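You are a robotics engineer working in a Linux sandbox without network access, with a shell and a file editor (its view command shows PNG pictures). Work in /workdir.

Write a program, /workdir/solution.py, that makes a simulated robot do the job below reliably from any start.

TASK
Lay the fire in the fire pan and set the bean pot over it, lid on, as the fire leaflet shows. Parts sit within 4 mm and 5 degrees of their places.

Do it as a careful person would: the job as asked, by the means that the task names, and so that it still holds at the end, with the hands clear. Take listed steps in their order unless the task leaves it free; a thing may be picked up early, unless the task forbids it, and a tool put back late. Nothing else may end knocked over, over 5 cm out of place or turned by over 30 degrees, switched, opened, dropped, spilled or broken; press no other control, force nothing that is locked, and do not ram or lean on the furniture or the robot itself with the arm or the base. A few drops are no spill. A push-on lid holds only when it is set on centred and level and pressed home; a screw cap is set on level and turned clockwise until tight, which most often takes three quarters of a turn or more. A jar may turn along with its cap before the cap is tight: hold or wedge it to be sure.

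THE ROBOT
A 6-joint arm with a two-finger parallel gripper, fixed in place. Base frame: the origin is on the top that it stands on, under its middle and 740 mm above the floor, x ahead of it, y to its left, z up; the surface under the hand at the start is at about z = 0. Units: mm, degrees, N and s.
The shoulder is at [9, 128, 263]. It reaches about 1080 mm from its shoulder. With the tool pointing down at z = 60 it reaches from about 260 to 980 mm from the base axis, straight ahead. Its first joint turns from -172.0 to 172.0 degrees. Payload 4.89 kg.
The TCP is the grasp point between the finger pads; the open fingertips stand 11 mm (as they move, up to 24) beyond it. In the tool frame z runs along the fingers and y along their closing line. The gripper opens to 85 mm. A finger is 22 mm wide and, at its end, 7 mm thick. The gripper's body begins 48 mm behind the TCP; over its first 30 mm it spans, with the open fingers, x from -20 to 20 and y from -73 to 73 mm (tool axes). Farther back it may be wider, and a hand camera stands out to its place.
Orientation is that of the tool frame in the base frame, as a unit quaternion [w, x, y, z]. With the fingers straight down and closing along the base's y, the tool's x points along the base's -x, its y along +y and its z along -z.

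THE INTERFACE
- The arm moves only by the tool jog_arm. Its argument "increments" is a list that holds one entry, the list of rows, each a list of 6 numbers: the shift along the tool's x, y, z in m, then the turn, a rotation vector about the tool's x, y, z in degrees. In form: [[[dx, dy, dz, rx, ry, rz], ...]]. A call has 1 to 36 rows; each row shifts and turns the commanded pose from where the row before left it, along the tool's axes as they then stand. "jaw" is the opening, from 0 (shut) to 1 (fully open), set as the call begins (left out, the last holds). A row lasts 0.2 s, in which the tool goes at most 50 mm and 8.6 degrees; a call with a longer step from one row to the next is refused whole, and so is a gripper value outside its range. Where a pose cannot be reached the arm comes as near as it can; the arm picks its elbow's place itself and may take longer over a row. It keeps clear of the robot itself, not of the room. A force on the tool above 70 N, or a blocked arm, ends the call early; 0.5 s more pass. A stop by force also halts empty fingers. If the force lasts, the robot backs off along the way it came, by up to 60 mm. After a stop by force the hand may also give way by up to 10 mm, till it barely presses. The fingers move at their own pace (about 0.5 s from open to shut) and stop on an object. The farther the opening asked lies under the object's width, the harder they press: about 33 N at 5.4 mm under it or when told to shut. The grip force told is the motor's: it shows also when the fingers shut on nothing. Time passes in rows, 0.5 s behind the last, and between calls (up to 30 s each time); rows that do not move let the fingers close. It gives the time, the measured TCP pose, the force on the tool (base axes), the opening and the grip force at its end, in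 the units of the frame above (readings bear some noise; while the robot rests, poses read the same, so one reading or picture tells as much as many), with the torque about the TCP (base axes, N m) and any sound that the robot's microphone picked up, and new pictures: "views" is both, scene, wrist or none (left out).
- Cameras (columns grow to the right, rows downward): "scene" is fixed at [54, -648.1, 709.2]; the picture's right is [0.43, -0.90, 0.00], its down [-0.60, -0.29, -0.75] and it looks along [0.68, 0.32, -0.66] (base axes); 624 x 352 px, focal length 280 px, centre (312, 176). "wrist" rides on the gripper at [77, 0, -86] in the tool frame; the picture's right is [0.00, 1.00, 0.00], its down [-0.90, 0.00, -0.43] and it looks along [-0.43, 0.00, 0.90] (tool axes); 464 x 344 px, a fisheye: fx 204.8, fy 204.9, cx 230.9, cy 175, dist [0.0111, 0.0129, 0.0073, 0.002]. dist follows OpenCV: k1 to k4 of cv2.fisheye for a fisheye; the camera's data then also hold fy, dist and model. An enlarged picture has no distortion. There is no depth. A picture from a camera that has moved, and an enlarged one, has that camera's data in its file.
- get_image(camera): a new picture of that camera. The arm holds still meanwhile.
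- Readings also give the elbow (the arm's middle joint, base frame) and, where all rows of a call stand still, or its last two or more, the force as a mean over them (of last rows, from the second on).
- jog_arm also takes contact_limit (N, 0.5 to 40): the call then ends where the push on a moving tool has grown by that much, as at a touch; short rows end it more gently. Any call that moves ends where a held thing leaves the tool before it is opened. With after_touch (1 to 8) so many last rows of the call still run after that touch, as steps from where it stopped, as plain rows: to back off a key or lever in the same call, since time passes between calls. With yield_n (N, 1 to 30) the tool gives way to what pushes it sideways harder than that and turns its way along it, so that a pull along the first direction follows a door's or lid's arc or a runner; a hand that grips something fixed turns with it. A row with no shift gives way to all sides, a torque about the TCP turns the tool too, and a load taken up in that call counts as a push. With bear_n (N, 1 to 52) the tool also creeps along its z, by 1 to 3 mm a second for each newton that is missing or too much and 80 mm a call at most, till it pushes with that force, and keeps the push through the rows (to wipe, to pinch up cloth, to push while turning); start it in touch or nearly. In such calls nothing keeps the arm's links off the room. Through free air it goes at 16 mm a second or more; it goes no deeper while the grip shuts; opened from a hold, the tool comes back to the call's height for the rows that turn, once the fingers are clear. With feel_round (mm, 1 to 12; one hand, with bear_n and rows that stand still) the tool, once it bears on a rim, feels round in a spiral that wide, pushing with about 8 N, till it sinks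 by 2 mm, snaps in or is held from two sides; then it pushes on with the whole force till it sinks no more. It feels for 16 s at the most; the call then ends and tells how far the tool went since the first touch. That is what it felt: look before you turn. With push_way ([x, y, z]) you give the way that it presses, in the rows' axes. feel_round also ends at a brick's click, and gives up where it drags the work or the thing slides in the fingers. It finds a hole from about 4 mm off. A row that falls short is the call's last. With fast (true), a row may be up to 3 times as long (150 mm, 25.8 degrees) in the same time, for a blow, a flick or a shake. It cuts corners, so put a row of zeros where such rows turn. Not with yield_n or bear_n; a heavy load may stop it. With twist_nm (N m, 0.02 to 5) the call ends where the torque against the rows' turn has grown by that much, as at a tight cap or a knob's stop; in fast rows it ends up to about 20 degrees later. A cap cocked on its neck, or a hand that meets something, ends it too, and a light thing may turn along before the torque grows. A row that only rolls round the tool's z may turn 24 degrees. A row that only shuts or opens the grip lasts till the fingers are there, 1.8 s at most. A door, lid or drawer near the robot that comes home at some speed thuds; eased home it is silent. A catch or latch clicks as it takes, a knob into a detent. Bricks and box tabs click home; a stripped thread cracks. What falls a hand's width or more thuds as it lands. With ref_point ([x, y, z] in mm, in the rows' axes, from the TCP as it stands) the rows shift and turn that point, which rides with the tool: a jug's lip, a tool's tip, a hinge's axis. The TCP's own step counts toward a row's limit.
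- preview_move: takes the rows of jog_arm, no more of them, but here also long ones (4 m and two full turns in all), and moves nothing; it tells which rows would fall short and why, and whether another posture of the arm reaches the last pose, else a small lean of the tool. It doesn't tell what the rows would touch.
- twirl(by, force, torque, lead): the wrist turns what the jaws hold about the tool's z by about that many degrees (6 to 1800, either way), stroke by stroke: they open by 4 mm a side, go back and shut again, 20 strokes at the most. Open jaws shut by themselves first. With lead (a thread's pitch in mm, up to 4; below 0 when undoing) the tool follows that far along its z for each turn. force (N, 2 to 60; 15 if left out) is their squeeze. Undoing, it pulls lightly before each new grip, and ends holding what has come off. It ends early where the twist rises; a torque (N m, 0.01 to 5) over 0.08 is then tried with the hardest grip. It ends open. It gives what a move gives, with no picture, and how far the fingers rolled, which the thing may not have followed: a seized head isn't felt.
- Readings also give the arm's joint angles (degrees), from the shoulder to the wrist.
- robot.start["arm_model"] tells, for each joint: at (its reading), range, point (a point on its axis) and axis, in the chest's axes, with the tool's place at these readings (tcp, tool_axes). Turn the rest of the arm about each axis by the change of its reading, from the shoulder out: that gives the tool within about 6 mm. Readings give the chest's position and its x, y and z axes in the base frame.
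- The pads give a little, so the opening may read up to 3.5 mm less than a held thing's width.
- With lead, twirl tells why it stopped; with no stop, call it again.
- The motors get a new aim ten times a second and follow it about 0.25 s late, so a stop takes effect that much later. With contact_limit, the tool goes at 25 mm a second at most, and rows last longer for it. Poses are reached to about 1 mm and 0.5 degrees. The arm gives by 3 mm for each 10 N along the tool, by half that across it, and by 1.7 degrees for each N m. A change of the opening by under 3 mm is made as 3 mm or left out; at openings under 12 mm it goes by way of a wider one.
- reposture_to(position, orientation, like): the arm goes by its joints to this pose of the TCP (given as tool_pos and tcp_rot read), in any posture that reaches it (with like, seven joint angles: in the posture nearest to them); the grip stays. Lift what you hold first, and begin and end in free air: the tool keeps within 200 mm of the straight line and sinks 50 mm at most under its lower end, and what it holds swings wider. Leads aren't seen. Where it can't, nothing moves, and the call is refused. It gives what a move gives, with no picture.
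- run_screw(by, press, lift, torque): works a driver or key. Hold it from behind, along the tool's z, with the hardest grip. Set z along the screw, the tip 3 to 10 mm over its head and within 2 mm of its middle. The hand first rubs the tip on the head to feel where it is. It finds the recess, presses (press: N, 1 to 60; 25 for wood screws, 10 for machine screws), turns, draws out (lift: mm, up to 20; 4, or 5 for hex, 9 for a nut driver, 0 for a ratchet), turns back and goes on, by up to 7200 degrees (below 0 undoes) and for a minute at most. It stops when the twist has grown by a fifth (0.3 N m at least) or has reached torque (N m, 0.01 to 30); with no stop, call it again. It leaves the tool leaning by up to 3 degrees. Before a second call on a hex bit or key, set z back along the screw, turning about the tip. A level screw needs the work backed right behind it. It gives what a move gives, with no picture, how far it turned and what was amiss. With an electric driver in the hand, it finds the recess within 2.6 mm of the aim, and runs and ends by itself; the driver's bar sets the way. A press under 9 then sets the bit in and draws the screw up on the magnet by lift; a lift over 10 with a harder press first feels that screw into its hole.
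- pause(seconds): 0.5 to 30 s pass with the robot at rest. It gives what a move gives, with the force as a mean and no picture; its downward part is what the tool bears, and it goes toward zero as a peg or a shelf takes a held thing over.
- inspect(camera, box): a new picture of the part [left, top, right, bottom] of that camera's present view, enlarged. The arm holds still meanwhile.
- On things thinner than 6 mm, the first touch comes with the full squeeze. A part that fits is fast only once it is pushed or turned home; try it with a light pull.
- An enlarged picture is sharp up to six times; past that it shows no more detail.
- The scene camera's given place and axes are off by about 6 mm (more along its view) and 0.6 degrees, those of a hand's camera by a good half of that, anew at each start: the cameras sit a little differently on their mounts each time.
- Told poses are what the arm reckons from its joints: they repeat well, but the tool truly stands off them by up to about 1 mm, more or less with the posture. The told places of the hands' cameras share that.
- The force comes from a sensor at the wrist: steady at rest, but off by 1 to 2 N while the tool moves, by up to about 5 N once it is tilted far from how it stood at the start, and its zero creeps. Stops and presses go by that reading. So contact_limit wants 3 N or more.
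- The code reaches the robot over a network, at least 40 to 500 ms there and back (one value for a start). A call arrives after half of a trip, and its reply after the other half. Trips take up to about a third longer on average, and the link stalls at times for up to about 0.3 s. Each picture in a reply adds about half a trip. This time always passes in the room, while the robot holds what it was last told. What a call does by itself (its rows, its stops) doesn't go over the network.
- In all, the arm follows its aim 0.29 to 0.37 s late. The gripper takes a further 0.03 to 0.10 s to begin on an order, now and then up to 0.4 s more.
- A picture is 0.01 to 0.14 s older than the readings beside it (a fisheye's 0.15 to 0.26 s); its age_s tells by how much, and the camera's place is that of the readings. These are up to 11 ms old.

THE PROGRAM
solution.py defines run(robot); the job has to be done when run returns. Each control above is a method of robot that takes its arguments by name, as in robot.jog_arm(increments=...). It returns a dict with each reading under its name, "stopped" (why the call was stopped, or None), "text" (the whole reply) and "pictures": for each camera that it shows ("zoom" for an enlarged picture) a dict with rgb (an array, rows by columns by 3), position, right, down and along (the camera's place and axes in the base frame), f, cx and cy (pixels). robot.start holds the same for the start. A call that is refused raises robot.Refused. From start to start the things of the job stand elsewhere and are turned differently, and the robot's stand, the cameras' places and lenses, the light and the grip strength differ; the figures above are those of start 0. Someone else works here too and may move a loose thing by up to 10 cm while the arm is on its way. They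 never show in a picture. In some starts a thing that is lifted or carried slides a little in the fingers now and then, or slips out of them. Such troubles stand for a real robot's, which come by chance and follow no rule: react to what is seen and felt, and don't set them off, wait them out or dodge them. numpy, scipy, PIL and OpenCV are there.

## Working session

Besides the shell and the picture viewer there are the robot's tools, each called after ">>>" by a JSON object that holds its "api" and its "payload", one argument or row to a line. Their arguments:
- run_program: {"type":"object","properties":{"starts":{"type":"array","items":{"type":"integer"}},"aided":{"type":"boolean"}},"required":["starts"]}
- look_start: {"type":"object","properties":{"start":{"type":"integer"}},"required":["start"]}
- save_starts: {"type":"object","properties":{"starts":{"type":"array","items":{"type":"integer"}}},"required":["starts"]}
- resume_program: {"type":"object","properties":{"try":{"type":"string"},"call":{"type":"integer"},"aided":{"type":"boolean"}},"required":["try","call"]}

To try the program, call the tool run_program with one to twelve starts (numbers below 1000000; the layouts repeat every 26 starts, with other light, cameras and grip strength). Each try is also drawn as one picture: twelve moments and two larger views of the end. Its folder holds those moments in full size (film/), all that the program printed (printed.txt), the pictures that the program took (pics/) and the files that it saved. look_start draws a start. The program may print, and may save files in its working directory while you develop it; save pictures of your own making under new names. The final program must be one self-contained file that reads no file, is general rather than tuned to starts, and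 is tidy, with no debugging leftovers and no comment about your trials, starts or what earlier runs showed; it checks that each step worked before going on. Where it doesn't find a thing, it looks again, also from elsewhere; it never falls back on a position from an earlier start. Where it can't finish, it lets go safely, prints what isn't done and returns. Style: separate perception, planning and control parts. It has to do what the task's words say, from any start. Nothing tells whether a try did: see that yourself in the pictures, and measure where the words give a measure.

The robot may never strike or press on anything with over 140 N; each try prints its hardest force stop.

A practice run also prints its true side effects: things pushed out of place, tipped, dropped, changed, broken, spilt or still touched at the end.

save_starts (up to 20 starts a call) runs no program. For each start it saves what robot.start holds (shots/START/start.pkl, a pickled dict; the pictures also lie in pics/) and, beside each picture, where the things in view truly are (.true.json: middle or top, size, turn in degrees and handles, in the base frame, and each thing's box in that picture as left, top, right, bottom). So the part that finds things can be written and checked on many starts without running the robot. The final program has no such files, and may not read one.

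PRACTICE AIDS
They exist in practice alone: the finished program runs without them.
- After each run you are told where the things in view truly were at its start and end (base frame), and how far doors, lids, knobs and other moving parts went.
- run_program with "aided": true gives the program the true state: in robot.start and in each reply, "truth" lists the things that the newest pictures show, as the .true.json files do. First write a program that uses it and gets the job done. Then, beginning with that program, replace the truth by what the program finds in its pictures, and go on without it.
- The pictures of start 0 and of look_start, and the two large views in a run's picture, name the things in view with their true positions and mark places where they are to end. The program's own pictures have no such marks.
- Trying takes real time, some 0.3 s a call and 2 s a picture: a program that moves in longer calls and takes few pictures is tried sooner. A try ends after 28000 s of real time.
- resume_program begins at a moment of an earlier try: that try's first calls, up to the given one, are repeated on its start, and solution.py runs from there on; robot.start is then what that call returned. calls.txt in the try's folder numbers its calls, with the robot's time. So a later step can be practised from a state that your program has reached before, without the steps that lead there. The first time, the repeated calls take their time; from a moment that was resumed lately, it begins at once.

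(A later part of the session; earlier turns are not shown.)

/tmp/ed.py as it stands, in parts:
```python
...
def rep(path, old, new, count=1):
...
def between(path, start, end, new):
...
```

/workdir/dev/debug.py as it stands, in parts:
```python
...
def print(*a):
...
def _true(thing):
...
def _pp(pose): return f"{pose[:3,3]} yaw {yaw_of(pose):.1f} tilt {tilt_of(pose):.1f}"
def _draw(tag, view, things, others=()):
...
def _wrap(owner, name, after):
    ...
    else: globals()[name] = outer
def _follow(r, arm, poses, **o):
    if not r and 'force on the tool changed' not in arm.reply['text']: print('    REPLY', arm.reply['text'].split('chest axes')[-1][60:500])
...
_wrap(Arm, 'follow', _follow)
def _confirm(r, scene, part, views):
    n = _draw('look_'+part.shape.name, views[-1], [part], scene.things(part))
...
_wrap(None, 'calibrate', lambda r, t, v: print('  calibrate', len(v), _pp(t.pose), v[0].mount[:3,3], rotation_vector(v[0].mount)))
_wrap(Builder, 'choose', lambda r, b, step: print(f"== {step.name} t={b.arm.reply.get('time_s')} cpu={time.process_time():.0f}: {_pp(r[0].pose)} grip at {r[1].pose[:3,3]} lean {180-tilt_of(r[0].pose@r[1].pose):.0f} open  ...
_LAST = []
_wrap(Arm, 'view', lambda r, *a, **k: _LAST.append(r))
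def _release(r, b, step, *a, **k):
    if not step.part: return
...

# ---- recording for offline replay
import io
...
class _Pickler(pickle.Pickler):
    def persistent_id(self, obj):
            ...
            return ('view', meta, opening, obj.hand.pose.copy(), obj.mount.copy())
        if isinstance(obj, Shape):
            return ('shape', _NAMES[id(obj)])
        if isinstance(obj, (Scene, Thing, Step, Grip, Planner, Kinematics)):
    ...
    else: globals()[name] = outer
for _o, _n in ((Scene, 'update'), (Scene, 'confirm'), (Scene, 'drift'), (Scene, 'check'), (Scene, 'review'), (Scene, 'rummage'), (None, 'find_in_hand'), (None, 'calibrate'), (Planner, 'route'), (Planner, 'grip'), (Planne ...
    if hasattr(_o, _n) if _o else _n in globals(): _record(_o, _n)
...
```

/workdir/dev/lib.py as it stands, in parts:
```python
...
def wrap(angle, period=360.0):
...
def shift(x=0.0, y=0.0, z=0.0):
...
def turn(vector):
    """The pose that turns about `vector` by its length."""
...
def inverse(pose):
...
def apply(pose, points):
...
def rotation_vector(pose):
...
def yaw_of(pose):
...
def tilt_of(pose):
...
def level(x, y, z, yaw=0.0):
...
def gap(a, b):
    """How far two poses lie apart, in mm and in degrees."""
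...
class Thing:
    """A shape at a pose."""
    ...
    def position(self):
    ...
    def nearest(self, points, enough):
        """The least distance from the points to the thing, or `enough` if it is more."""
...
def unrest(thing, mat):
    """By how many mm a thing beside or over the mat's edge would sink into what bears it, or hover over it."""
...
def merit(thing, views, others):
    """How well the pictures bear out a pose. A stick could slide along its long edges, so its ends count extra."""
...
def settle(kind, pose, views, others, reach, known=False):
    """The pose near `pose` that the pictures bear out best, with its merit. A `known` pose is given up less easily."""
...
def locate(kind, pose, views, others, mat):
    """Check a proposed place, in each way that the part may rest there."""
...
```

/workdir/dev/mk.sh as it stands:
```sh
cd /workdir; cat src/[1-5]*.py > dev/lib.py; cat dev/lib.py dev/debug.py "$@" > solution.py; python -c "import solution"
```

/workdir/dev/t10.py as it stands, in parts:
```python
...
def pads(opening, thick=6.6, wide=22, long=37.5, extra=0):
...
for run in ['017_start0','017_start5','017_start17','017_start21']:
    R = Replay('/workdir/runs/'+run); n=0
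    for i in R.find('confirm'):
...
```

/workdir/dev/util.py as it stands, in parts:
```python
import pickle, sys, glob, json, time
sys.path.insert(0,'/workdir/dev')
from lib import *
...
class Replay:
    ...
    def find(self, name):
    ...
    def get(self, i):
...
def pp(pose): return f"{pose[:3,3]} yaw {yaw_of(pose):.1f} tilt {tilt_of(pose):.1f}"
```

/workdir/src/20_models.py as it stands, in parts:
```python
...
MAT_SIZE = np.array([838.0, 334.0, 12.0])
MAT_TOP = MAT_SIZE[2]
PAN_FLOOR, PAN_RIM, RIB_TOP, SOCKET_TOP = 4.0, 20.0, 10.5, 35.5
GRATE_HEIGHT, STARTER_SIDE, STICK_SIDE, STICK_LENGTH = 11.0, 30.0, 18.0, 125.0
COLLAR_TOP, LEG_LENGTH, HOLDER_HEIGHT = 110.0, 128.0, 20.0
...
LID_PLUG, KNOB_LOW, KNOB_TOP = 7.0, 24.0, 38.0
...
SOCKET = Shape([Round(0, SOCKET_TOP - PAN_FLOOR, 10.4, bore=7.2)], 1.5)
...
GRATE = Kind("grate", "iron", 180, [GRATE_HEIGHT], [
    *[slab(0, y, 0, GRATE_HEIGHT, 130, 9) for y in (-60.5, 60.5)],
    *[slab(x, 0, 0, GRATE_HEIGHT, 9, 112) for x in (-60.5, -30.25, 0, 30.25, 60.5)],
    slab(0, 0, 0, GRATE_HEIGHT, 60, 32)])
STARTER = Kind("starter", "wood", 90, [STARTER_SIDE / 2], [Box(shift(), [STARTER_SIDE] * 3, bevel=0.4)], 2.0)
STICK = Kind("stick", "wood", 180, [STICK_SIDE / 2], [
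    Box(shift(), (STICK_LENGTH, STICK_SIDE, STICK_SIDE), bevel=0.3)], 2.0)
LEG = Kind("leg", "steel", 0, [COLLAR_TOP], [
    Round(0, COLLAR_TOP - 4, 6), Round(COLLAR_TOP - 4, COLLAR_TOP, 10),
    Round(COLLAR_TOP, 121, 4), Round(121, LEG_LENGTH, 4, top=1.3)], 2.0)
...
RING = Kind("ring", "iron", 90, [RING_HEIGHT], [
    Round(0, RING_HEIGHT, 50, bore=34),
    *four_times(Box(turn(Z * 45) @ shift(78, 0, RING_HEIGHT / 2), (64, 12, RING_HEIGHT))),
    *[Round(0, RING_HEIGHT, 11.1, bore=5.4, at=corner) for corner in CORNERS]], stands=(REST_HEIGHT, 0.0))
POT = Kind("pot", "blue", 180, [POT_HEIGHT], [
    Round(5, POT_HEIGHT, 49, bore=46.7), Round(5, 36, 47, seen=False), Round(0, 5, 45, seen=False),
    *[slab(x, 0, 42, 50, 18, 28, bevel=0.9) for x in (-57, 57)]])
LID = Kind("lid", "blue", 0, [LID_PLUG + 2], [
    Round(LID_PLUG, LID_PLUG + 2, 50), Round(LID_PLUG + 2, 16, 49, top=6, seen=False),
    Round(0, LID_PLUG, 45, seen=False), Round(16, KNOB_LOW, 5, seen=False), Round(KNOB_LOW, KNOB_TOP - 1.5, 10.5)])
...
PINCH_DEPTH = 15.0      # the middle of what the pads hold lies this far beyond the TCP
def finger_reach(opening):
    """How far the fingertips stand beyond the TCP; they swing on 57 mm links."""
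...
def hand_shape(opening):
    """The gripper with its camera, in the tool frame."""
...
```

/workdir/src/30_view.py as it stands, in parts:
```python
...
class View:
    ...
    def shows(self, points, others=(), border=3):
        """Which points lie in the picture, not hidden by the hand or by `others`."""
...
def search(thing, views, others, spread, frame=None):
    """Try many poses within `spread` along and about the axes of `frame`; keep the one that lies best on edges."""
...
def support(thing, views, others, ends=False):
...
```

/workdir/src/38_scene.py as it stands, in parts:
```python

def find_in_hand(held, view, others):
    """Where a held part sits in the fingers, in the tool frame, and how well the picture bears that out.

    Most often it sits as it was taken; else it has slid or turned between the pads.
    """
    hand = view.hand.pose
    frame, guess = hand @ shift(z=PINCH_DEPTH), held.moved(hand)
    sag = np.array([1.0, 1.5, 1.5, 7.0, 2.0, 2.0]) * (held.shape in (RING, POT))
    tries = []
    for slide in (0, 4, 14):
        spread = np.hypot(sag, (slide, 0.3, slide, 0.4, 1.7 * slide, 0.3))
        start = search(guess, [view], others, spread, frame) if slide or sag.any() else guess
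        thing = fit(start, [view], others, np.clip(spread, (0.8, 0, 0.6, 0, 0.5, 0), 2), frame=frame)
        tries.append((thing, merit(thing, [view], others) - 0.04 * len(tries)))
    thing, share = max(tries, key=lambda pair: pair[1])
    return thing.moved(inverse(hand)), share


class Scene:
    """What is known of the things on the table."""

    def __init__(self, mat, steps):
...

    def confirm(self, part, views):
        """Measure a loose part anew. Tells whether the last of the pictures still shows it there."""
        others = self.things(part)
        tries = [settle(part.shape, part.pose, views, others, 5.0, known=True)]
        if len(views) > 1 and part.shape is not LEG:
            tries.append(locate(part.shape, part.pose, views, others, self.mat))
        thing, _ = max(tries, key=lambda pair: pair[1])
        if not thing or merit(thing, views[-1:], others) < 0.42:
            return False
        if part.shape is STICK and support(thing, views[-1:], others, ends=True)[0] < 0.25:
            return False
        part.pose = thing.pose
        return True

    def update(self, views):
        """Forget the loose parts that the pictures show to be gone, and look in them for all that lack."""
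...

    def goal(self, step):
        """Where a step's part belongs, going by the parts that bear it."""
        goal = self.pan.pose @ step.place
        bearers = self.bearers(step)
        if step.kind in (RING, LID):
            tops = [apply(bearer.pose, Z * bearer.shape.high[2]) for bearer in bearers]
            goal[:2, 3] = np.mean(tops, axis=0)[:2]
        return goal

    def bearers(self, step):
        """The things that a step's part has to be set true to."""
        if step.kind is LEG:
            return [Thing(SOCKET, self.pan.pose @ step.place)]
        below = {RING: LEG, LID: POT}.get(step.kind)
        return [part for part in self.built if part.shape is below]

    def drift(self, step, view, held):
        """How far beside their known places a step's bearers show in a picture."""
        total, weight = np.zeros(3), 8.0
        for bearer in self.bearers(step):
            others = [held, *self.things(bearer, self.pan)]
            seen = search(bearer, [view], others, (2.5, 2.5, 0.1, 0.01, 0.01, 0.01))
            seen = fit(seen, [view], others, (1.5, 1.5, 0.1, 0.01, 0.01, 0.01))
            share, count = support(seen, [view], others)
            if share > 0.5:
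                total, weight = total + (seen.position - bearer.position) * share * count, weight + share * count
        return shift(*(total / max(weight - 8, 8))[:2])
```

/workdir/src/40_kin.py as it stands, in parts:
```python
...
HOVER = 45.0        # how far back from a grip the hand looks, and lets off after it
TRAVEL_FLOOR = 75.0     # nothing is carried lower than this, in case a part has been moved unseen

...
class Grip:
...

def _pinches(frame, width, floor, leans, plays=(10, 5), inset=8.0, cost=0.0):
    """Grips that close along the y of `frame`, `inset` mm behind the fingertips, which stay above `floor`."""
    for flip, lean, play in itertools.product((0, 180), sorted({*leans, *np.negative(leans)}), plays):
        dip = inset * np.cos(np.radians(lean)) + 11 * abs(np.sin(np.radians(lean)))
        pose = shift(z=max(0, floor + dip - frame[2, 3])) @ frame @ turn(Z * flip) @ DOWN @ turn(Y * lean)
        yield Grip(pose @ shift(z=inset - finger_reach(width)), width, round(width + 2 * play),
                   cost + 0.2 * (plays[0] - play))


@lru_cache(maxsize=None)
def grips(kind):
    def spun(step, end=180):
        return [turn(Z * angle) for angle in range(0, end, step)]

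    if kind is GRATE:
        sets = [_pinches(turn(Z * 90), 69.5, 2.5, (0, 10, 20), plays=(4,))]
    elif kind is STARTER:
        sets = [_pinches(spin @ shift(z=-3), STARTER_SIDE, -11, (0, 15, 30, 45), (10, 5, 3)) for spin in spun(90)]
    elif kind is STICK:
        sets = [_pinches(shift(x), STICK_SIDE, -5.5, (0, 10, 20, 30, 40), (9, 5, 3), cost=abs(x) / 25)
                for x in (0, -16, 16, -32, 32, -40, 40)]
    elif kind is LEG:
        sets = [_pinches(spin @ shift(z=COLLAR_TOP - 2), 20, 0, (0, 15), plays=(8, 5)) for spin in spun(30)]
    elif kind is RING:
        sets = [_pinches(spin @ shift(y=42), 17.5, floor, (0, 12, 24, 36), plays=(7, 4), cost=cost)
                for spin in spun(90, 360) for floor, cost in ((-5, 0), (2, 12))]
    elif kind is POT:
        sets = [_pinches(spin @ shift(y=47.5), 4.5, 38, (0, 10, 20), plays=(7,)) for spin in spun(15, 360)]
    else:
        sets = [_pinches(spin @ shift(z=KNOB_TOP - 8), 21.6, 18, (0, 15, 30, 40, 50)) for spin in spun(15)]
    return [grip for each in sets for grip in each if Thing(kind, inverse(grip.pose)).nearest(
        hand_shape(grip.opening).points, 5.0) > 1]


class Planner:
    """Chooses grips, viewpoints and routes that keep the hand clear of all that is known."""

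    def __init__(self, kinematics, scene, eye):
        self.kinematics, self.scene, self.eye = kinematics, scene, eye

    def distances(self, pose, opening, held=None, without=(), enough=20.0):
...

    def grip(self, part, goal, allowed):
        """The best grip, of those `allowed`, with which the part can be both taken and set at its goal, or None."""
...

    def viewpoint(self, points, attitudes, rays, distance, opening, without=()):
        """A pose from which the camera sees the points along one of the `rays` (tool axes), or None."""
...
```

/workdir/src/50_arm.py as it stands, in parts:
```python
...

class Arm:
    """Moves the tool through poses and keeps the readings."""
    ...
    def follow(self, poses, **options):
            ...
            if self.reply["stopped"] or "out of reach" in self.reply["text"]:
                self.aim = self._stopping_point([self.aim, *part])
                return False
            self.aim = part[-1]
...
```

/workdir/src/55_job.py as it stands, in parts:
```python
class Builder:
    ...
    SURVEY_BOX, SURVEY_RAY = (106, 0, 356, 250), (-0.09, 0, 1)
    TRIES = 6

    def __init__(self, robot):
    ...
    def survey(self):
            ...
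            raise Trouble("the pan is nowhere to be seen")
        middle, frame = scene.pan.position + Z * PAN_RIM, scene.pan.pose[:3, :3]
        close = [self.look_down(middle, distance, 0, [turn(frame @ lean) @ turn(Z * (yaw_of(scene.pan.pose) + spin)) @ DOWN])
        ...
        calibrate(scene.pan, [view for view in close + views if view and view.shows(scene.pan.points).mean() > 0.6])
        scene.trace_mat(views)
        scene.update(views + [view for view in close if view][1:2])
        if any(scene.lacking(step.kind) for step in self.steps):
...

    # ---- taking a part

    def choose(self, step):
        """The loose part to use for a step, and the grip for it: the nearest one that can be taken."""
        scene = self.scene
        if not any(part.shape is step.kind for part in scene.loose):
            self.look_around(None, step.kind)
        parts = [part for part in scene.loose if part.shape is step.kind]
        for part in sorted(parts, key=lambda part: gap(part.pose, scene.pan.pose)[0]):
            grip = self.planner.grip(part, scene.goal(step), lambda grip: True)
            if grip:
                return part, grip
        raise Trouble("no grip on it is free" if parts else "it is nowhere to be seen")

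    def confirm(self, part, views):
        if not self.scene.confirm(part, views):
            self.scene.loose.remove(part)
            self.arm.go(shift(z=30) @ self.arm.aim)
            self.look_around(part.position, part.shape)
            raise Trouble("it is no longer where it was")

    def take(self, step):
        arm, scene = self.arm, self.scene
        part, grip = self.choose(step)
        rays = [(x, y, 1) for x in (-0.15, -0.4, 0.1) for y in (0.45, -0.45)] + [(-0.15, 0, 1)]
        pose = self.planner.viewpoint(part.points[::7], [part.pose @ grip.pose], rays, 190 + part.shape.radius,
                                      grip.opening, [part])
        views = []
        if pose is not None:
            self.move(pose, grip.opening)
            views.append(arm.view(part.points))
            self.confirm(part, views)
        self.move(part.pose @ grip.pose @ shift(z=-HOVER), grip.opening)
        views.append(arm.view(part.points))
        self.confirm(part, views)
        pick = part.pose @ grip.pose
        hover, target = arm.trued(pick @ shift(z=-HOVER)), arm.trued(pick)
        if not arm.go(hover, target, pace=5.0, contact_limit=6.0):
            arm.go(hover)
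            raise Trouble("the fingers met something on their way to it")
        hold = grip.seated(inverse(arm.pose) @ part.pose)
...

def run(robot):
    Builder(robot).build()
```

View /tmp/a.jpg

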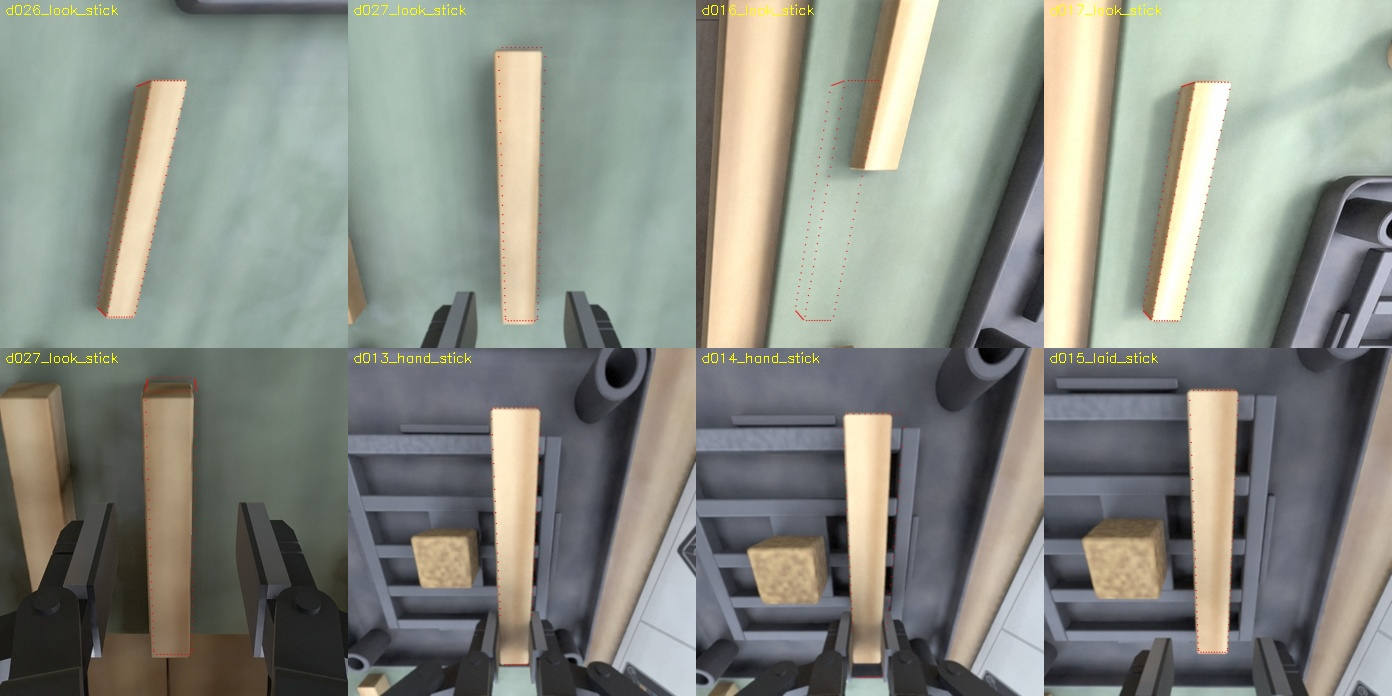

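```bash
cd /workdir; cp -r src bak/src_017; cat > /tmp/e1.py <<'EOF'
import sys; sys.path.insert(0,'/workdir/dev')
from ed import *
s='src/38_scene.py'
between(s,'def find_in_hand(','class Scene','''def find_in_hand(held, view, others):
    """Where a held part sits in the fingers, in the tool frame, and how well the picture bears that out.

    Most often it sits as it did; else it has slid or turned between the pads.
    """
    hand = view.hand.pose
    frame, guess = hand @ shift(z=PINCH_DEPTH), held.moved(hand)
    sag = np.array([1.0, 1.5, 1.5, 7.0, 2.0, 2.0]) * (held.shape in (RING, POT))
    tries = []
    for along, down, pitch in ((1, 0.7, 0.4), (4, 4, 7), (14, 12, 24), (60, 1, 1)):
        spread = np.hypot(sag, (along, 0.9, down, 0.5, pitch, 0.4))
        start = search(guess, [view], others, spread, frame)
        thing = fit(start, [view], others, np.minimum(spread, 2), frame=frame)
        tries.append((thing, merit(thing, [view], others) - 0.05 * min(len(tries), 2)))
        if max(share for _, share in tries) > 0.82:
            break
    thing, share = max(tries, key=lambda pair: pair[1])
    return thing.moved(inverse(hand)), share


''')
between(s,'    def confirm(self','    def update(','''    def confirm(self, part, views):
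        """Measure a loose part anew. Tells whether the last of the pictures still shows it there."""
        others = self.things(part)
        thing, share = settle(part.shape, part.pose, views, others, 5.0, known=True)
        if share < 0.85 and part.shape is not LEG:
            thing, share = max((thing, share), locate(part.shape, part.pose, views, others, self.mat),
                               key=lambda pair: pair[1])
        if len(views) > 1:
            thing, share = settle(part.shape, thing.pose, views[-1:], others, 3.0, known=True)
        if share < 0.5 or part.shape is STICK and support(thing, views[-1:], others, ends=True)[0] < 0.25:
            return False
        part.pose = thing.pose
        return True

''')
between(s,'    def goal(self','    def drift(','''    def goal(self, step):
        """Where a step's part belongs; the ring and the lid go by the parts that bear them."""
        goal, bearers = self.pan.pose @ step.place, self.bearers(step)
        if bearers and step.kind in (RING, LID):
            goal[:2, 3] = np.mean([apply(bearer.pose, Z * bearer.shape.high[2]) for bearer in bearers], axis=0)[:2]
        return goal

    def bearers(self, step):
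        """The things that a step's part has to fit into or over."""
        if step.kind is GRATE:
            return [self.pan]
        if step.kind is LEG:
            return [Thing(SOCKET, self.pan.pose @ step.place)]
        return [part for part in self.built if part.shape is {RING: LEG, LID: POT}.get(step.kind)]

    def check(self, step, view):
        """Measure a part that has just been laid; tells how well the picture shows it resting at its height."""
        part, goal = step.part, self.goal(step)
        guess = level(*part.position[:2], goal[2, 3], yaw_of(part.pose))
        seen, share = settle(step.kind, guess, [view], self.things(part), 4.0, known=True)
        if share < 0.75:
            seen, share = max((seen, share), settle(step.kind, guess, [view], self.things(part), 12.0),
                              key=lambda pair: pair[1])
        part.pose = seen.pose
        return share

    def misfit(self, step):
        """How far a laid part is from its place, in mm and in degrees."""
        error = inverse(self.goal(step)) @ step.part.pose
        spin = abs(wrap(yaw_of(error), step.kind.period)) if step.kind.period else 0.0
        return np.linalg.norm(error[:3, 3]), max(spin, tilt_of(error))

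''')

k='src/40_kin.py'
between(k,'def _pinches(','class Planner','''def _pinches(frame, width, floor, leans, plays=(10, 5), inset=8.0, cost=0.0):
    """Grips that close along the y of `frame`, `inset` mm behind the fingertips, which stay above `floor`."""
    for flip, lean, play in itertools.product((0, 180), sorted({*leans, *np.negative(leans)}), plays):
        dip = inset * np.cos(np.radians(lean)) + 11 * abs(np.sin(np.radians(lean)))
        pose = shift(z=max(0, floor + dip - frame[2, 3])) @ frame @ turn(Z * flip) @ DOWN @ turn(Y * lean)
        yield Grip(pose @ shift(z=inset - finger_reach(width)), width, round(width + 2 * play),
                   cost + 0.2 * (plays[0] - play))


def _spins(step, end=180):
    return [turn(Z * angle) for angle in range(0, end, step)]


@lru_cache(maxsize=None)
def grips(kind):
    """The grips that hold a part well enough to lay it."""
    if kind is GRATE:
        sets = [_pinches(turn(Z * 90), 69.5, 2.5, (0, 10, 20), plays=(4,))]
    elif kind is STARTER:
        sets = [_pinches(spin @ shift(z=-3), STARTER_SIDE, -11, (0, 15, 30, 45), (10, 5, 3)) for spin in _spins(90)]
    elif kind is STICK:
        sets = [_pinches(shift(x), STICK_SIDE, -5.5, (0, 10, 20, 30, 40), (9, 5, 3), cost=abs(x) / 25)
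                for x in (0, -16, 16, -32, 32, -40, 40)]
    elif kind is LEG:
        sets = [_pinches(spin @ shift(z=COLLAR_TOP - 2), 20, 0, (0, 15), (8, 5), inset=16) for spin in _spins(30)]
    elif kind is RING:
        sets = [_pinches(spin @ shift(y=42), 17.5, floor, (0, 12, 24, 36), plays=(7, 4), cost=cost)
                for spin in _spins(90, 360) for floor, cost in ((-5, 0), (2, 12))]
    elif kind is POT:
        sets = [_pinches(spin @ shift(y=47.5), 4.5, 38, (0, 10, 20), plays=(7,)) for spin in _spins(15, 360)]
    else:
        sets = [_pinches(spin @ shift(z=KNOB_TOP - 8), 21.6, 18, (0, 15, 30, 40, 50)) for spin in _spins(15)]
    return [grip for each in sets for grip in each if Thing(kind, inverse(grip.pose)).nearest(
        hand_shape(grip.opening).points, 5.0) > 1]


@lru_cache(maxsize=None)
def makeshift_grips(kind):
    """Also the shallow and the canted grips, which do for moving a wooden block out of a tight spot."""
    if kind not in (STICK, STARTER):
        return grips(kind)
    half, found = kind.high[2], []
    frames = [shift(x) for x in (0, -25, 25, -50, 50)] if kind is STICK else _spins(90)
    for frame, cant, depth in itertools.product(frames, (0, -10, 10, -20, 20), (14.5, 11.5, 8, 4.5)):
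        cost = abs(frame[0, 3]) / 25 + abs(cant) / 5 + 40 / depth
        for grip in _pinches(frame, 2 * half, half - depth, (0, 15, 30), (7, 4), cost=cost):
            pose = frame @ turn(X * cant) @ inverse(frame) @ grip.pose
            tips = apply(pose, [(0, side * half, finger_reach(2 * half)) for side in (-1, 1)])
            if tips[:, 2].max() < half - 4:
                found.append(Grip(pose, grip.width + abs(cant) / 10, grip.opening + abs(cant) // 3, grip.cost))
    return grips(kind) + found


''')
between(k,'    def grip(self','    def viewpoint(','''    def grip(self, part, goal, choice=grips, without=()):
        """The best grip with which the part can be both taken and set at its goal, or None."""
        best, without = (np.inf, None), [part, *without]
        options = [(grip.cost + self._strain(part.pose @ grip.pose), grip) for grip in choice(part.shape)]
        for cost, grip in sorted(options, key=lambda pair: pair[0]):
            if cost >= best[0]:
                break
            cost += self._crowding(part.pose @ grip.pose, grip.opening, without)
            for strain, pose in self._placings(part.shape, grip.pose, goal) if cost < best[0] else []:
                if cost + strain < best[0] - 0.1:
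                    total = cost + strain + self._crowding(pose, grip.opening, without)
                    best = min(best, (total, grip), key=lambda pair: pair[0])
        return best[1]

    def free_spot(self, part):
        """The nearest place on the mat where a part can lie with room around it, in easy reach; or None."""
        mat, kind, others = self.scene.mat, part.shape, self.scene.things(part)
        spots = [mat.pose @ level(x, y, MAT_TOP - kind.low[2], yaw)
                 for x in range(-380, 381, 20) for y in range(-140, 141, 20) for yaw in (0, 90)]
        spots = [spot for spot in spots if 330 < np.hypot(*(spot[:2, 3] - self.kinematics.shoulder[:2])) < 850]
        spots.sort(key=lambda spot: np.linalg.norm(spot[:3, 3] - part.position))
        for room in (32.0, 20.0, 8.0):
            for spot in spots:
                points = apply(spot, kind.points[::3])
                inside = (abs(apply(inverse(mat.pose), points)[:, :2]) < MAT_SIZE[:2] / 2 - 10).all()
                beside_pan = abs(apply(inverse(self.scene.pan.pose), points)[:, :2]).max(axis=1).min() > 110
                if inside and beside_pan and all(other.nearest(points, room) >= room for other in others):
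                    return spot
        return None

    def shove(self, part, spot):
        """The tool's poses before and after one open finger pushes a block to where it can be gripped; or None."""
        half, opening, mat = part.shape.high[2], SHOVE_OPENING, self.scene.mat
        for length, spin in itertools.product((14, 24), _spins(90 if part.shape is STARTER else 180, 360)):
            frame = level(*part.position, yaw_of(part.pose)) @ spin
            moved = part.moved(shift(*frame[:3, 1] * length))
            blocked = any(other.nearest(moved.points, 2.0) < 2 for other in self.scene.things(part))
            if blocked or unrest(moved, mat) > 1 or mat.distance(moved.position[None])[0] > 35:
                continue
            for depth, flip, cant in itertools.product((10, 7, 3.6), (0, 180), (0, 8, 14, 20)):
                tool = frame @ shift(0, -half - 3, half - depth) @ turn(X * cant) @ shift(y=opening / 2)
                tool = tool @ turn(Z * flip) @ DOWN @ shift(z=-finger_reach(opening))
                end = shift(*frame[:3, 1] * (length + 3)) @ tool
                if all(self._strain(pose) + self._crowding(pose, opening, [part]) < np.inf for pose in (tool, end)):
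                    if self.grip(moved, spot, makeshift_grips, [part]):
                        return tool, end, moved.pose
                    break
        return None

''')
rep(k,"TRAVEL_FLOOR = 75.0 ","SHOVE_OPENING = 50\nTRAVEL_FLOOR = 75.0 ")

a='src/50_arm.py'
rep(a,'''class Arm:''','''class Dropped(Trouble):
    """The held part has left the fingers."""


class Arm:''')
rep(a,'''                self.aim = self._stopping_point([self.aim, *part])
''','''                on_row = "row's line" in self.reply["text"]
                self.aim = self._stopping_point([self.aim, *part]) if on_row else self.pose
                if "left the tool" in self.reply["text"]:
                    raise Dropped("it slipped out of the fingers")
''')

j='src/55_job.py'
rep(j,"    TRIES = 6\n","""    TRIES = 10
    CLOSE_ENOUGH = (2.3, 2.5)       # mm and degrees; the rest of the task's tolerance is left for errors of sight
    PROBES = [(0, 0), (0, 0), *[(radius * np.cos(angle), radius * np.sin(angle))
                                for radius in (1.5, 2.8) for angle in np.radians((0, 180, 60, 240, 120, 300))]]
""")
between(j,"        middle, frame = scene.pan.position","        scene.trace_mat(views)",'''        middle, yaw = scene.pan.position + Z * PAN_RIM, yaw_of(scene.pan.pose)
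        close = [self.look_down(middle, distance, 0, [turn(Z * yaw) @ turn(Y * lean) @ turn(Z * spin) @ DOWN])
                 for spin, lean, distance in ((0, -22, 290), (-120, 0, 190), (0, 0, 190), (120, 0, 190))]
        calibrate(scene.pan, [view for view in close + views if view and view.shows(scene.pan.points).mean() > 0.5])
''')
rep(j,"scene.update(views + [view for view in close if view][1:2])","scene.update(views + [view for view in close[:1] if view])")
between(j,'    # ---- taking a part','def run(','''    # ---- taking a part

    def choose(self, step):
        """The loose part to use for a step, and the grip for it: the nearest one that can be taken."""
        scene = self.scene
        if not any(part.shape is step.kind for part in scene.loose):
            self.look_around(None, step.kind)
        parts = sorted((part for part in scene.loose if part.shape is step.kind),
                       key=lambda part: gap(part.pose, scene.pan.pose)[0])
        for part in parts:
            grip = self.planner.grip(part, scene.goal(step))
            if grip:
                return part, grip
        if not parts:
            raise Trouble("it is nowhere to be seen")
        self.free(parts)
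        return None, None

    def free(self, parts):
        """Move one of these parts, none of which can be laid from where it lies, to a better place."""
        spots = [(part, spot) for part in parts if (spot := self.planner.free_spot(part)) is not None]
        for part, spot in spots:
            grip = self.planner.grip(part, spot, makeshift_grips)
            if grip:
                self.take(part, grip)
                return self.set_aside(spot)
        for part, spot in spots:
            self.examine(part, self.planner.overhead(part.position, yaw_of(part.pose)), SHOVE_OPENING)
            plan = self.planner.shove(part, spot) if part.shape in (STICK, STARTER) else None
            if plan:
                return self.shove(part, *plan)
        raise Trouble("no grip on it is free")

    def shove(self, part, start, end, result):
        arm = self.arm
        self.move(start @ shift(z=-HOVER), SHOVE_OPENING)
        if arm.go(arm.trued(start), pace=5.0, contact_limit=6.0):
            arm.go(arm.trued(end), pace=3.0, contact_limit=8.0)
            part.pose = result
        arm.go(shift(z=HOVER) @ arm.aim, pace=12.0)
        self.examine(part, self.planner.overhead(part.position, yaw_of(part.pose)), SHOVE_OPENING)

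    def confirm(self, part, views):
        if not self.scene.confirm(part, views):
            self.scene.loose.remove(part)
            self.arm.go(shift(z=30) @ self.arm.aim)
            self.look_around(part.position, part.shape)
            raise Trouble("it is no longer where it was")

    def examine(self, part, attitudes, opening):
        """Measure a loose part from close by and somewhat aside; gives the pictures taken."""
        rays = [(x, y, 1) for x in (-0.15, -0.4, 0.1) for y in (0.45, -0.45)] + [(-0.15, 0, 1)]
        pose = self.planner.viewpoint(part.points[::7], attitudes, rays, 190 + part.shape.radius, opening, [part])
        if pose is None:
            return []
        self.move(pose, opening)
        views = [self.arm.view(part.points)]
        self.confirm(part, views)
        return views

    def take(self, part, grip):
        arm = self.arm
        views = self.examine(part, [part.pose @ grip.pose], grip.opening)
        self.move(part.pose @ grip.pose @ shift(z=-HOVER), grip.opening)
        self.confirm(part, [*views, arm.view(part.points)])
        pick = part.pose @ grip.pose
        hover, target = arm.trued(pick @ shift(z=-HOVER)), arm.trued(pick)
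        if not arm.go(hover, target, pace=5.0, contact_limit=6.0) and gap(arm.pose, pick)[0] > 3:
            arm.go(hover)
            raise Trouble("the fingers met something on their way to it")
        hold = grip.seated(inverse(arm.pose) @ part.pose)
        arm.set_opening(0)
        if abs(arm.opening - grip.width) > min(4, grip.width / 2):
            arm.set_opening(grip.opening)
            arm.go(hover)
            raise Trouble("the fingers did not close on it as they should")
        self.scene.loose.remove(part)
        self.held, self.grip = Thing(part.shape, hold), grip
        if not arm.go(shift(z=SOCKET_TOP + 5 if part.shape is LEG else 25) @ arm.aim, pace=10.0):
            raise Trouble("it did not lift")

    # ---- setting it down

    def sight(self, step):
        """Measure the held part and its place in one picture; gives the place."""
        arm, scene = self.arm, self.scene
        goal = scene.goal(step)
        view = arm.view(np.vstack([self.held.moved(arm.pose).points, apply(goal, step.kind.points)]))
        held, share = find_in_hand(self.held, view, scene.things())
        if share < 0.35:
            raise Trouble("it can't be made out in the fingers")
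        self.held = held
        return scene.drift(step, view, held.moved(arm.pose)) @ goal

    def lower(self, place, beyond):
        """Go down until the held part touches; tells how far over `place` the tool then is."""
        arm = self.arm
        arm.go(shift(z=-beyond) @ arm.trued(place), pace=1.5, contact_limit=4.0)
        return arm.pose[2, 3] - place[2, 3]

    def release(self):
        """Let go and draw back; gives the part as it was left."""
        arm = self.arm
        part, self.held = self.held.moved(arm.pose), None
        arm.set_opening(self.grip.opening)
        arm.go(arm.aim @ shift(z=-HOVER), pace=12.0)
        return part

    def approach(self, goal, height):
        """Bring the held part over a goal; gives the turn about the goal's z at which it will lie there."""
        place = self.planner.placing(self.held, self.grip.opening, goal, self.arm.aim)
        if place is None:
            raise Trouble("there is no room for the hand at its place")
        self.move(shift(z=height) @ place)
        return inverse(goal) @ place @ self.held.pose

    def set_aside(self, spot):
        spin = self.approach(spot, 20)
        self.lower(spot @ spin @ inverse(self.held.pose), 12)
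        self.scene.loose.append(Thing(self.release().shape, spot @ spin))

    def lay(self, step):
        """Set the held part in its place. One that does not go in is lifted and tried again, a little aside."""
        arm, scene = self.arm, self.scene
        spin = self.approach(scene.goal(step), step.entry + 25)
        goal = self.sight(step)
        for probe in self.PROBES:
            arm.go(arm.trued(shift(z=step.entry + 9) @ goal @ spin @ inverse(self.held.pose)), pace=8.0)
            goal = self.sight(step)
            place = shift(*probe) @ goal @ spin @ inverse(self.held.pose)
            arm.go(arm.trued(shift(z=step.entry + 4) @ place), pace=8.0)
            if self.lower(place, 6) < (min(0.55 * step.entry, 6) if step.entry else 8):
                break
            arm.go(shift(z=place[2, 3] + step.entry + 9 - arm.pose[2, 3]) @ arm.aim, pace=5.0)
        else:
            raise Trouble("it does not go into its place")
        step.part = self.release()
        self.check(step)

    def check(self, step):
        """Look at a part that has been laid; one that is out of place counts as loose again."""
        share = self.scene.check(step, self.arm.view(step.part.points))
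        if share < 0.5 or (np.array(self.scene.misfit(step)) > self.CLOSE_ENOUGH).any():
            self.scene.loose.append(step.part)
            step.part = None
            raise Trouble("it does not lie true")

    # ---- the whole job

    def recover(self, step, trouble):
        """Empty the hand after a trouble, and find a dropped part again."""
        if self.held and isinstance(trouble, Dropped):
            place, self.held = self.held.moved(self.arm.pose).position, None
            self.arm.go(shift(z=30) @ self.arm.aim)
            self.look_around(place, step.kind)
        elif self.held:
            self.set_aside(self.planner.free_spot(self.held.moved(self.arm.pose)))

    def build(self):
        self.find_workplace()
        self.survey()
        for step in self.steps:
            for attempt in range(self.TRIES):
                try:
                    part, grip = self.choose(step)
                    if part:
                        self.take(part, grip)
                        self.lay(step)
                        break
                except Trouble as trouble:
                    print("TROUBLE", step.name, trouble)
                    self.recover(step, trouble)
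            else:
                return
        self.arm.go(shift(z=60) @ self.arm.aim)


''')
d='dev/debug.py'
between(d,"def _release(","# ---- recording",'''def _check(r, scene, step, view):
    n = _draw('laid_'+step.kind.name, view, [step.part], scene.things(step.part))
    e = inverse(scene.pan.pose @ step.place) @ step.part.pose
    print(f"  [{n}] LAID {step.kind.name} share {r:.2f} off {e[:2,3]} yaw {wrap(yaw_of(e), step.kind.period or 1e-9):.1f}" + _true(step.part))
_wrap(Scene, 'check', _check)
_wrap(Builder, 'lower', lambda r, *a: print(f"  proud {r:.1f}"))
_wrap(Planner, 'shove', lambda r, *a: print("  SHOVE", r and [_pp(p) for p in r]))
_wrap(Planner, 'free_spot', lambda r, *a: print("  SPOT", r is not None and _pp(r)))

''')
between(d,"_wrap(Builder, 'choose'","def _check(",'''def _before(owner, name, f):
    inner = getattr(owner, name)
    def outer(*a, **k):
        f(*a, **k); return inner(*a, **k)
    setattr(owner, name, outer)
_before(Builder, 'take', lambda b, part, grip: print(f"== {part.shape.name} t={b.arm.reply.get('time_s')} cpu={time.process_time():.0f}: {_pp(part.pose)} grip at {grip.pose[:3,3]} lean {180-tilt_of(part.pose@grip.pose):.0f} open {grip.opening} joints {np.array(b.arm.kinematics.joints(part.pose@grip.pose))}"))
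''')
rep(d,"        if isinstance(obj, Shape):\n","        if callable(obj) and getattr(obj, '__name__', '') in ('grips', 'makeshift_grips'):\n            return ('shape', obj.__name__)\n        if isinstance(obj, Shape):\n")
rep(d,"(Planner, 'placing')","(Planner, 'placing'), (Planner, 'shove')")
between(d,"def _follow(","def _confirm(",'''_inner_follow = Arm.follow
def _follow(arm, poses, **o):
    r = 'EXC'
    try:
        r = _inner_follow(arm, poses, **o); return r
    finally:
        text = arm.reply['text']; tail = [l for l in text.split('\\n') if 'sound' in l.lower() or 'heard' in l.lower() or 'reach' in l or ('stopped' in l and 'changed by as much' not in l)]
        if 'contact_limit' in o or o.get('jaw') == 0 or r is not True or tail:
            print(f"    {'touch' if 'contact_limit' in o else 'shut' if o.get('jaw') == 0 else 'jog'} {len(poses)} {r} t={arm.reply.get('time_s')} at {arm.pose[:3,3]} err {arm.pose[:3,3]-poses[-1][:3,3]} w={arm.opening} F={arm.force}" + (' REPLY ' + ' / '.join(tail)[:300] if tail else ''))
Arm.follow = _follow
''')
EOF
python /tmp/e1.py; sh dev/mk.sh; cat > dev/t11.py <<'EOF'
from util import *
for run in sys.argv[1:]:
    R = Replay('/workdir/runs/'+run); out=[]
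    for i in R.find('find_in_hand'):
        (held, view, others), _ = R.get(i)
        h, s = find_in_hand(held, view, others)
        d = np.linalg.norm(h.position-held.position); r = rotation_vector(h.pose@inverse(held.pose))
        out.append(f"{held.shape.name[:3]} {s:.2f}" + (f" [{h.position-held.position} {r[1]:.1f}]" if d>1.6 or abs(r[1])>1.2 else ''))
    print(run, '; '.join(out))
EOF
cd dev; python t11.py 017_start21 017_start0 017_start5; cat > t12.py <<'EOF'
from util import *
for run in sys.argv[1:]:
    R = Replay('/workdir/runs/'+run)
    (pl, *a), _ = R.get(R.find('route')[-1])
    for part in pl.scene.loose:
        if part.shape is not STICK: continue
        t=time.time(); spot = pl.free_spot(part); g = pl.grip(part, spot, makeshift_grips)
        print(run, pp(part.pose), 'mat', pp(pl.scene.mat.pose), 'gap', pl.scene.mat.distance(part.points).min(), '->', pp(spot), g and (g.pose[:3,3], 180-tilt_of(g.pose), g.opening), time.time()-t)
        if not g:
            s = pl.shove(part, spot); print(s and [pp(p) for p in s], time.time()-t)
EOF
python t12.py 017_start5 017_start17
```

```text
017_start21 gra 0.89 [[-0.33  1.79 -0.77] -0.0]; gra 0.88 [[-0.32  1.74 -1.13] 0.0]; sta 0.90; sta 0.92; sti 0.84; sti 0.84 [[-1.92  0.36 -4.18] 4.2]; sti 0.88; sti 0.90; sti 0.84 [[ 1.4  -0.67  0.51] -0.2]; sti 0.86 [[ 1.56 -0.93  0.46] -0.1]; sti 0.82 [[ 1.23  1.45 -1.66] 0.2]; sti 0.80 [[ 1.11  1.52 -3.15] -2.0]; sti 0.81; sti 0.82; sti 0.87; sti 0.86; sti 0.87 [[1.01 1.45 0.14] -0.0]; sti 0.88 [[1.1  1.65 0.07] -0.0]; sti 0.89 [[0.5  1.72 0.04] -0.1]; sti 0.58 [[-1.68  1.59  3.4 ] 8.5]
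017_start0 gra 0.87; gra 0.88; sta 0.94; sta 0.94; sti 0.84 [[ 0.75 -1.14 -1.25] 0.4]; sti 0.84; sti 0.88; sti 0.90; sti 0.81; sti 0.81 [[-0.53 -0.35 -3.5 ] 2.1]; sti 0.82 [[ 0.45 -0.56 -2.91] 1.2]; sti 0.79 [[ 0.42 -0.66 -5.38] -0.5]; sti 0.86; sti 0.88; sti 0.86; sti 0.87; sti 0.88; sti 0.87; sti 0.88 [[ 1.67 -0.02  3.02] 3.2]; sti 0.86 [[ 2.01 -0.61  1.84] 3.4]; leg 0.85 [[-1.59  0.2  -0.6 ] 0.0]; leg 0.90 [[-1.61  0.36 -0.66] 0.1]; leg 0.83 [[-1.52  0.64 -0.52] -0.0]; leg 0.86 [[-1.4   0.72 -0.55] 0.0]; leg 0.87; leg 0.90; leg 0.86 [[-1.92 -0.47 -0.49] -0.1]; leg 0.91 [[-1.66 -0.64 -0.39] 0.1]; rin 0.92; rin 0.93; pot 0.87 [[1.09 3.3  2.56] 0.3]; pot 0.89 [[1.52 4.26 2.63] 0.3]; lid 0.91 [[ 1.79 -1.43 -0.92] 0.1]; lid 0.91 [[ 1.75 -1.47 -0.84] 0.1]
017_start5 gra 0.92 [[ 0.17  1.62 -0.53] 0.1]; gra 0.92; sta 0.85 [[-1.42  1.1  -0.88] 0.1]; sta 0.82 [[-2.82  0.96 -0.15] 1.7]; sti 0.85; sti 0.85; sti 0.83; sti 0.83; sti 0.82 [[ 1.27  1.09 -0.83] -0.0]; sti 0.84 [[ 1.51  1.4  -0.92] 0.0]; sti 0.81 [[-2.34 -0.19 -0.75] 0.1]; sti 0.86 [[-2.16 -0.22 -0.69] -0.0]; sti 0.86; sti 0.88; sti 0.89; sti 0.89
017_start5 [ 198.52 -382.93    9.  ] yaw 135.3 tilt 0.0 mat [ 479.65 -398.59    0.07] yaw -44.9 tilt 0.0 gap 11.262341977769552 -> [ 239.18 -356.44   21.06] yaw -44.9 tilt 0.0 (array([ 0.  ,  4.39, 24.92]), np.float64(10.000000000000028), 35) 9.541829824447632
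017_start5 [ 475.   -661.35    9.  ] yaw -42.9 tilt 0.0 mat [ 479.65 -398.59    0.07] yaw -44.9 tilt 0.0 gap 11.038716449224324 -> [ 508.19 -624.83   21.07] yaw -44.9 tilt 0.0 (array([-0. ,  0. , 25.3]), np.float64(0.0), 26) 6.128636360168457
017_start17 [1024.05   58.43   14.89] yaw 92.9 tilt 29.7 mat [594.5   56.15   0.03] yaw 0.1 tilt 0.0 gap -0.9730507036505287 -> [894.57  16.66  21.05] yaw 0.1 tilt 0.0 None 0.31849074363708496
None 0.3220694065093994
```

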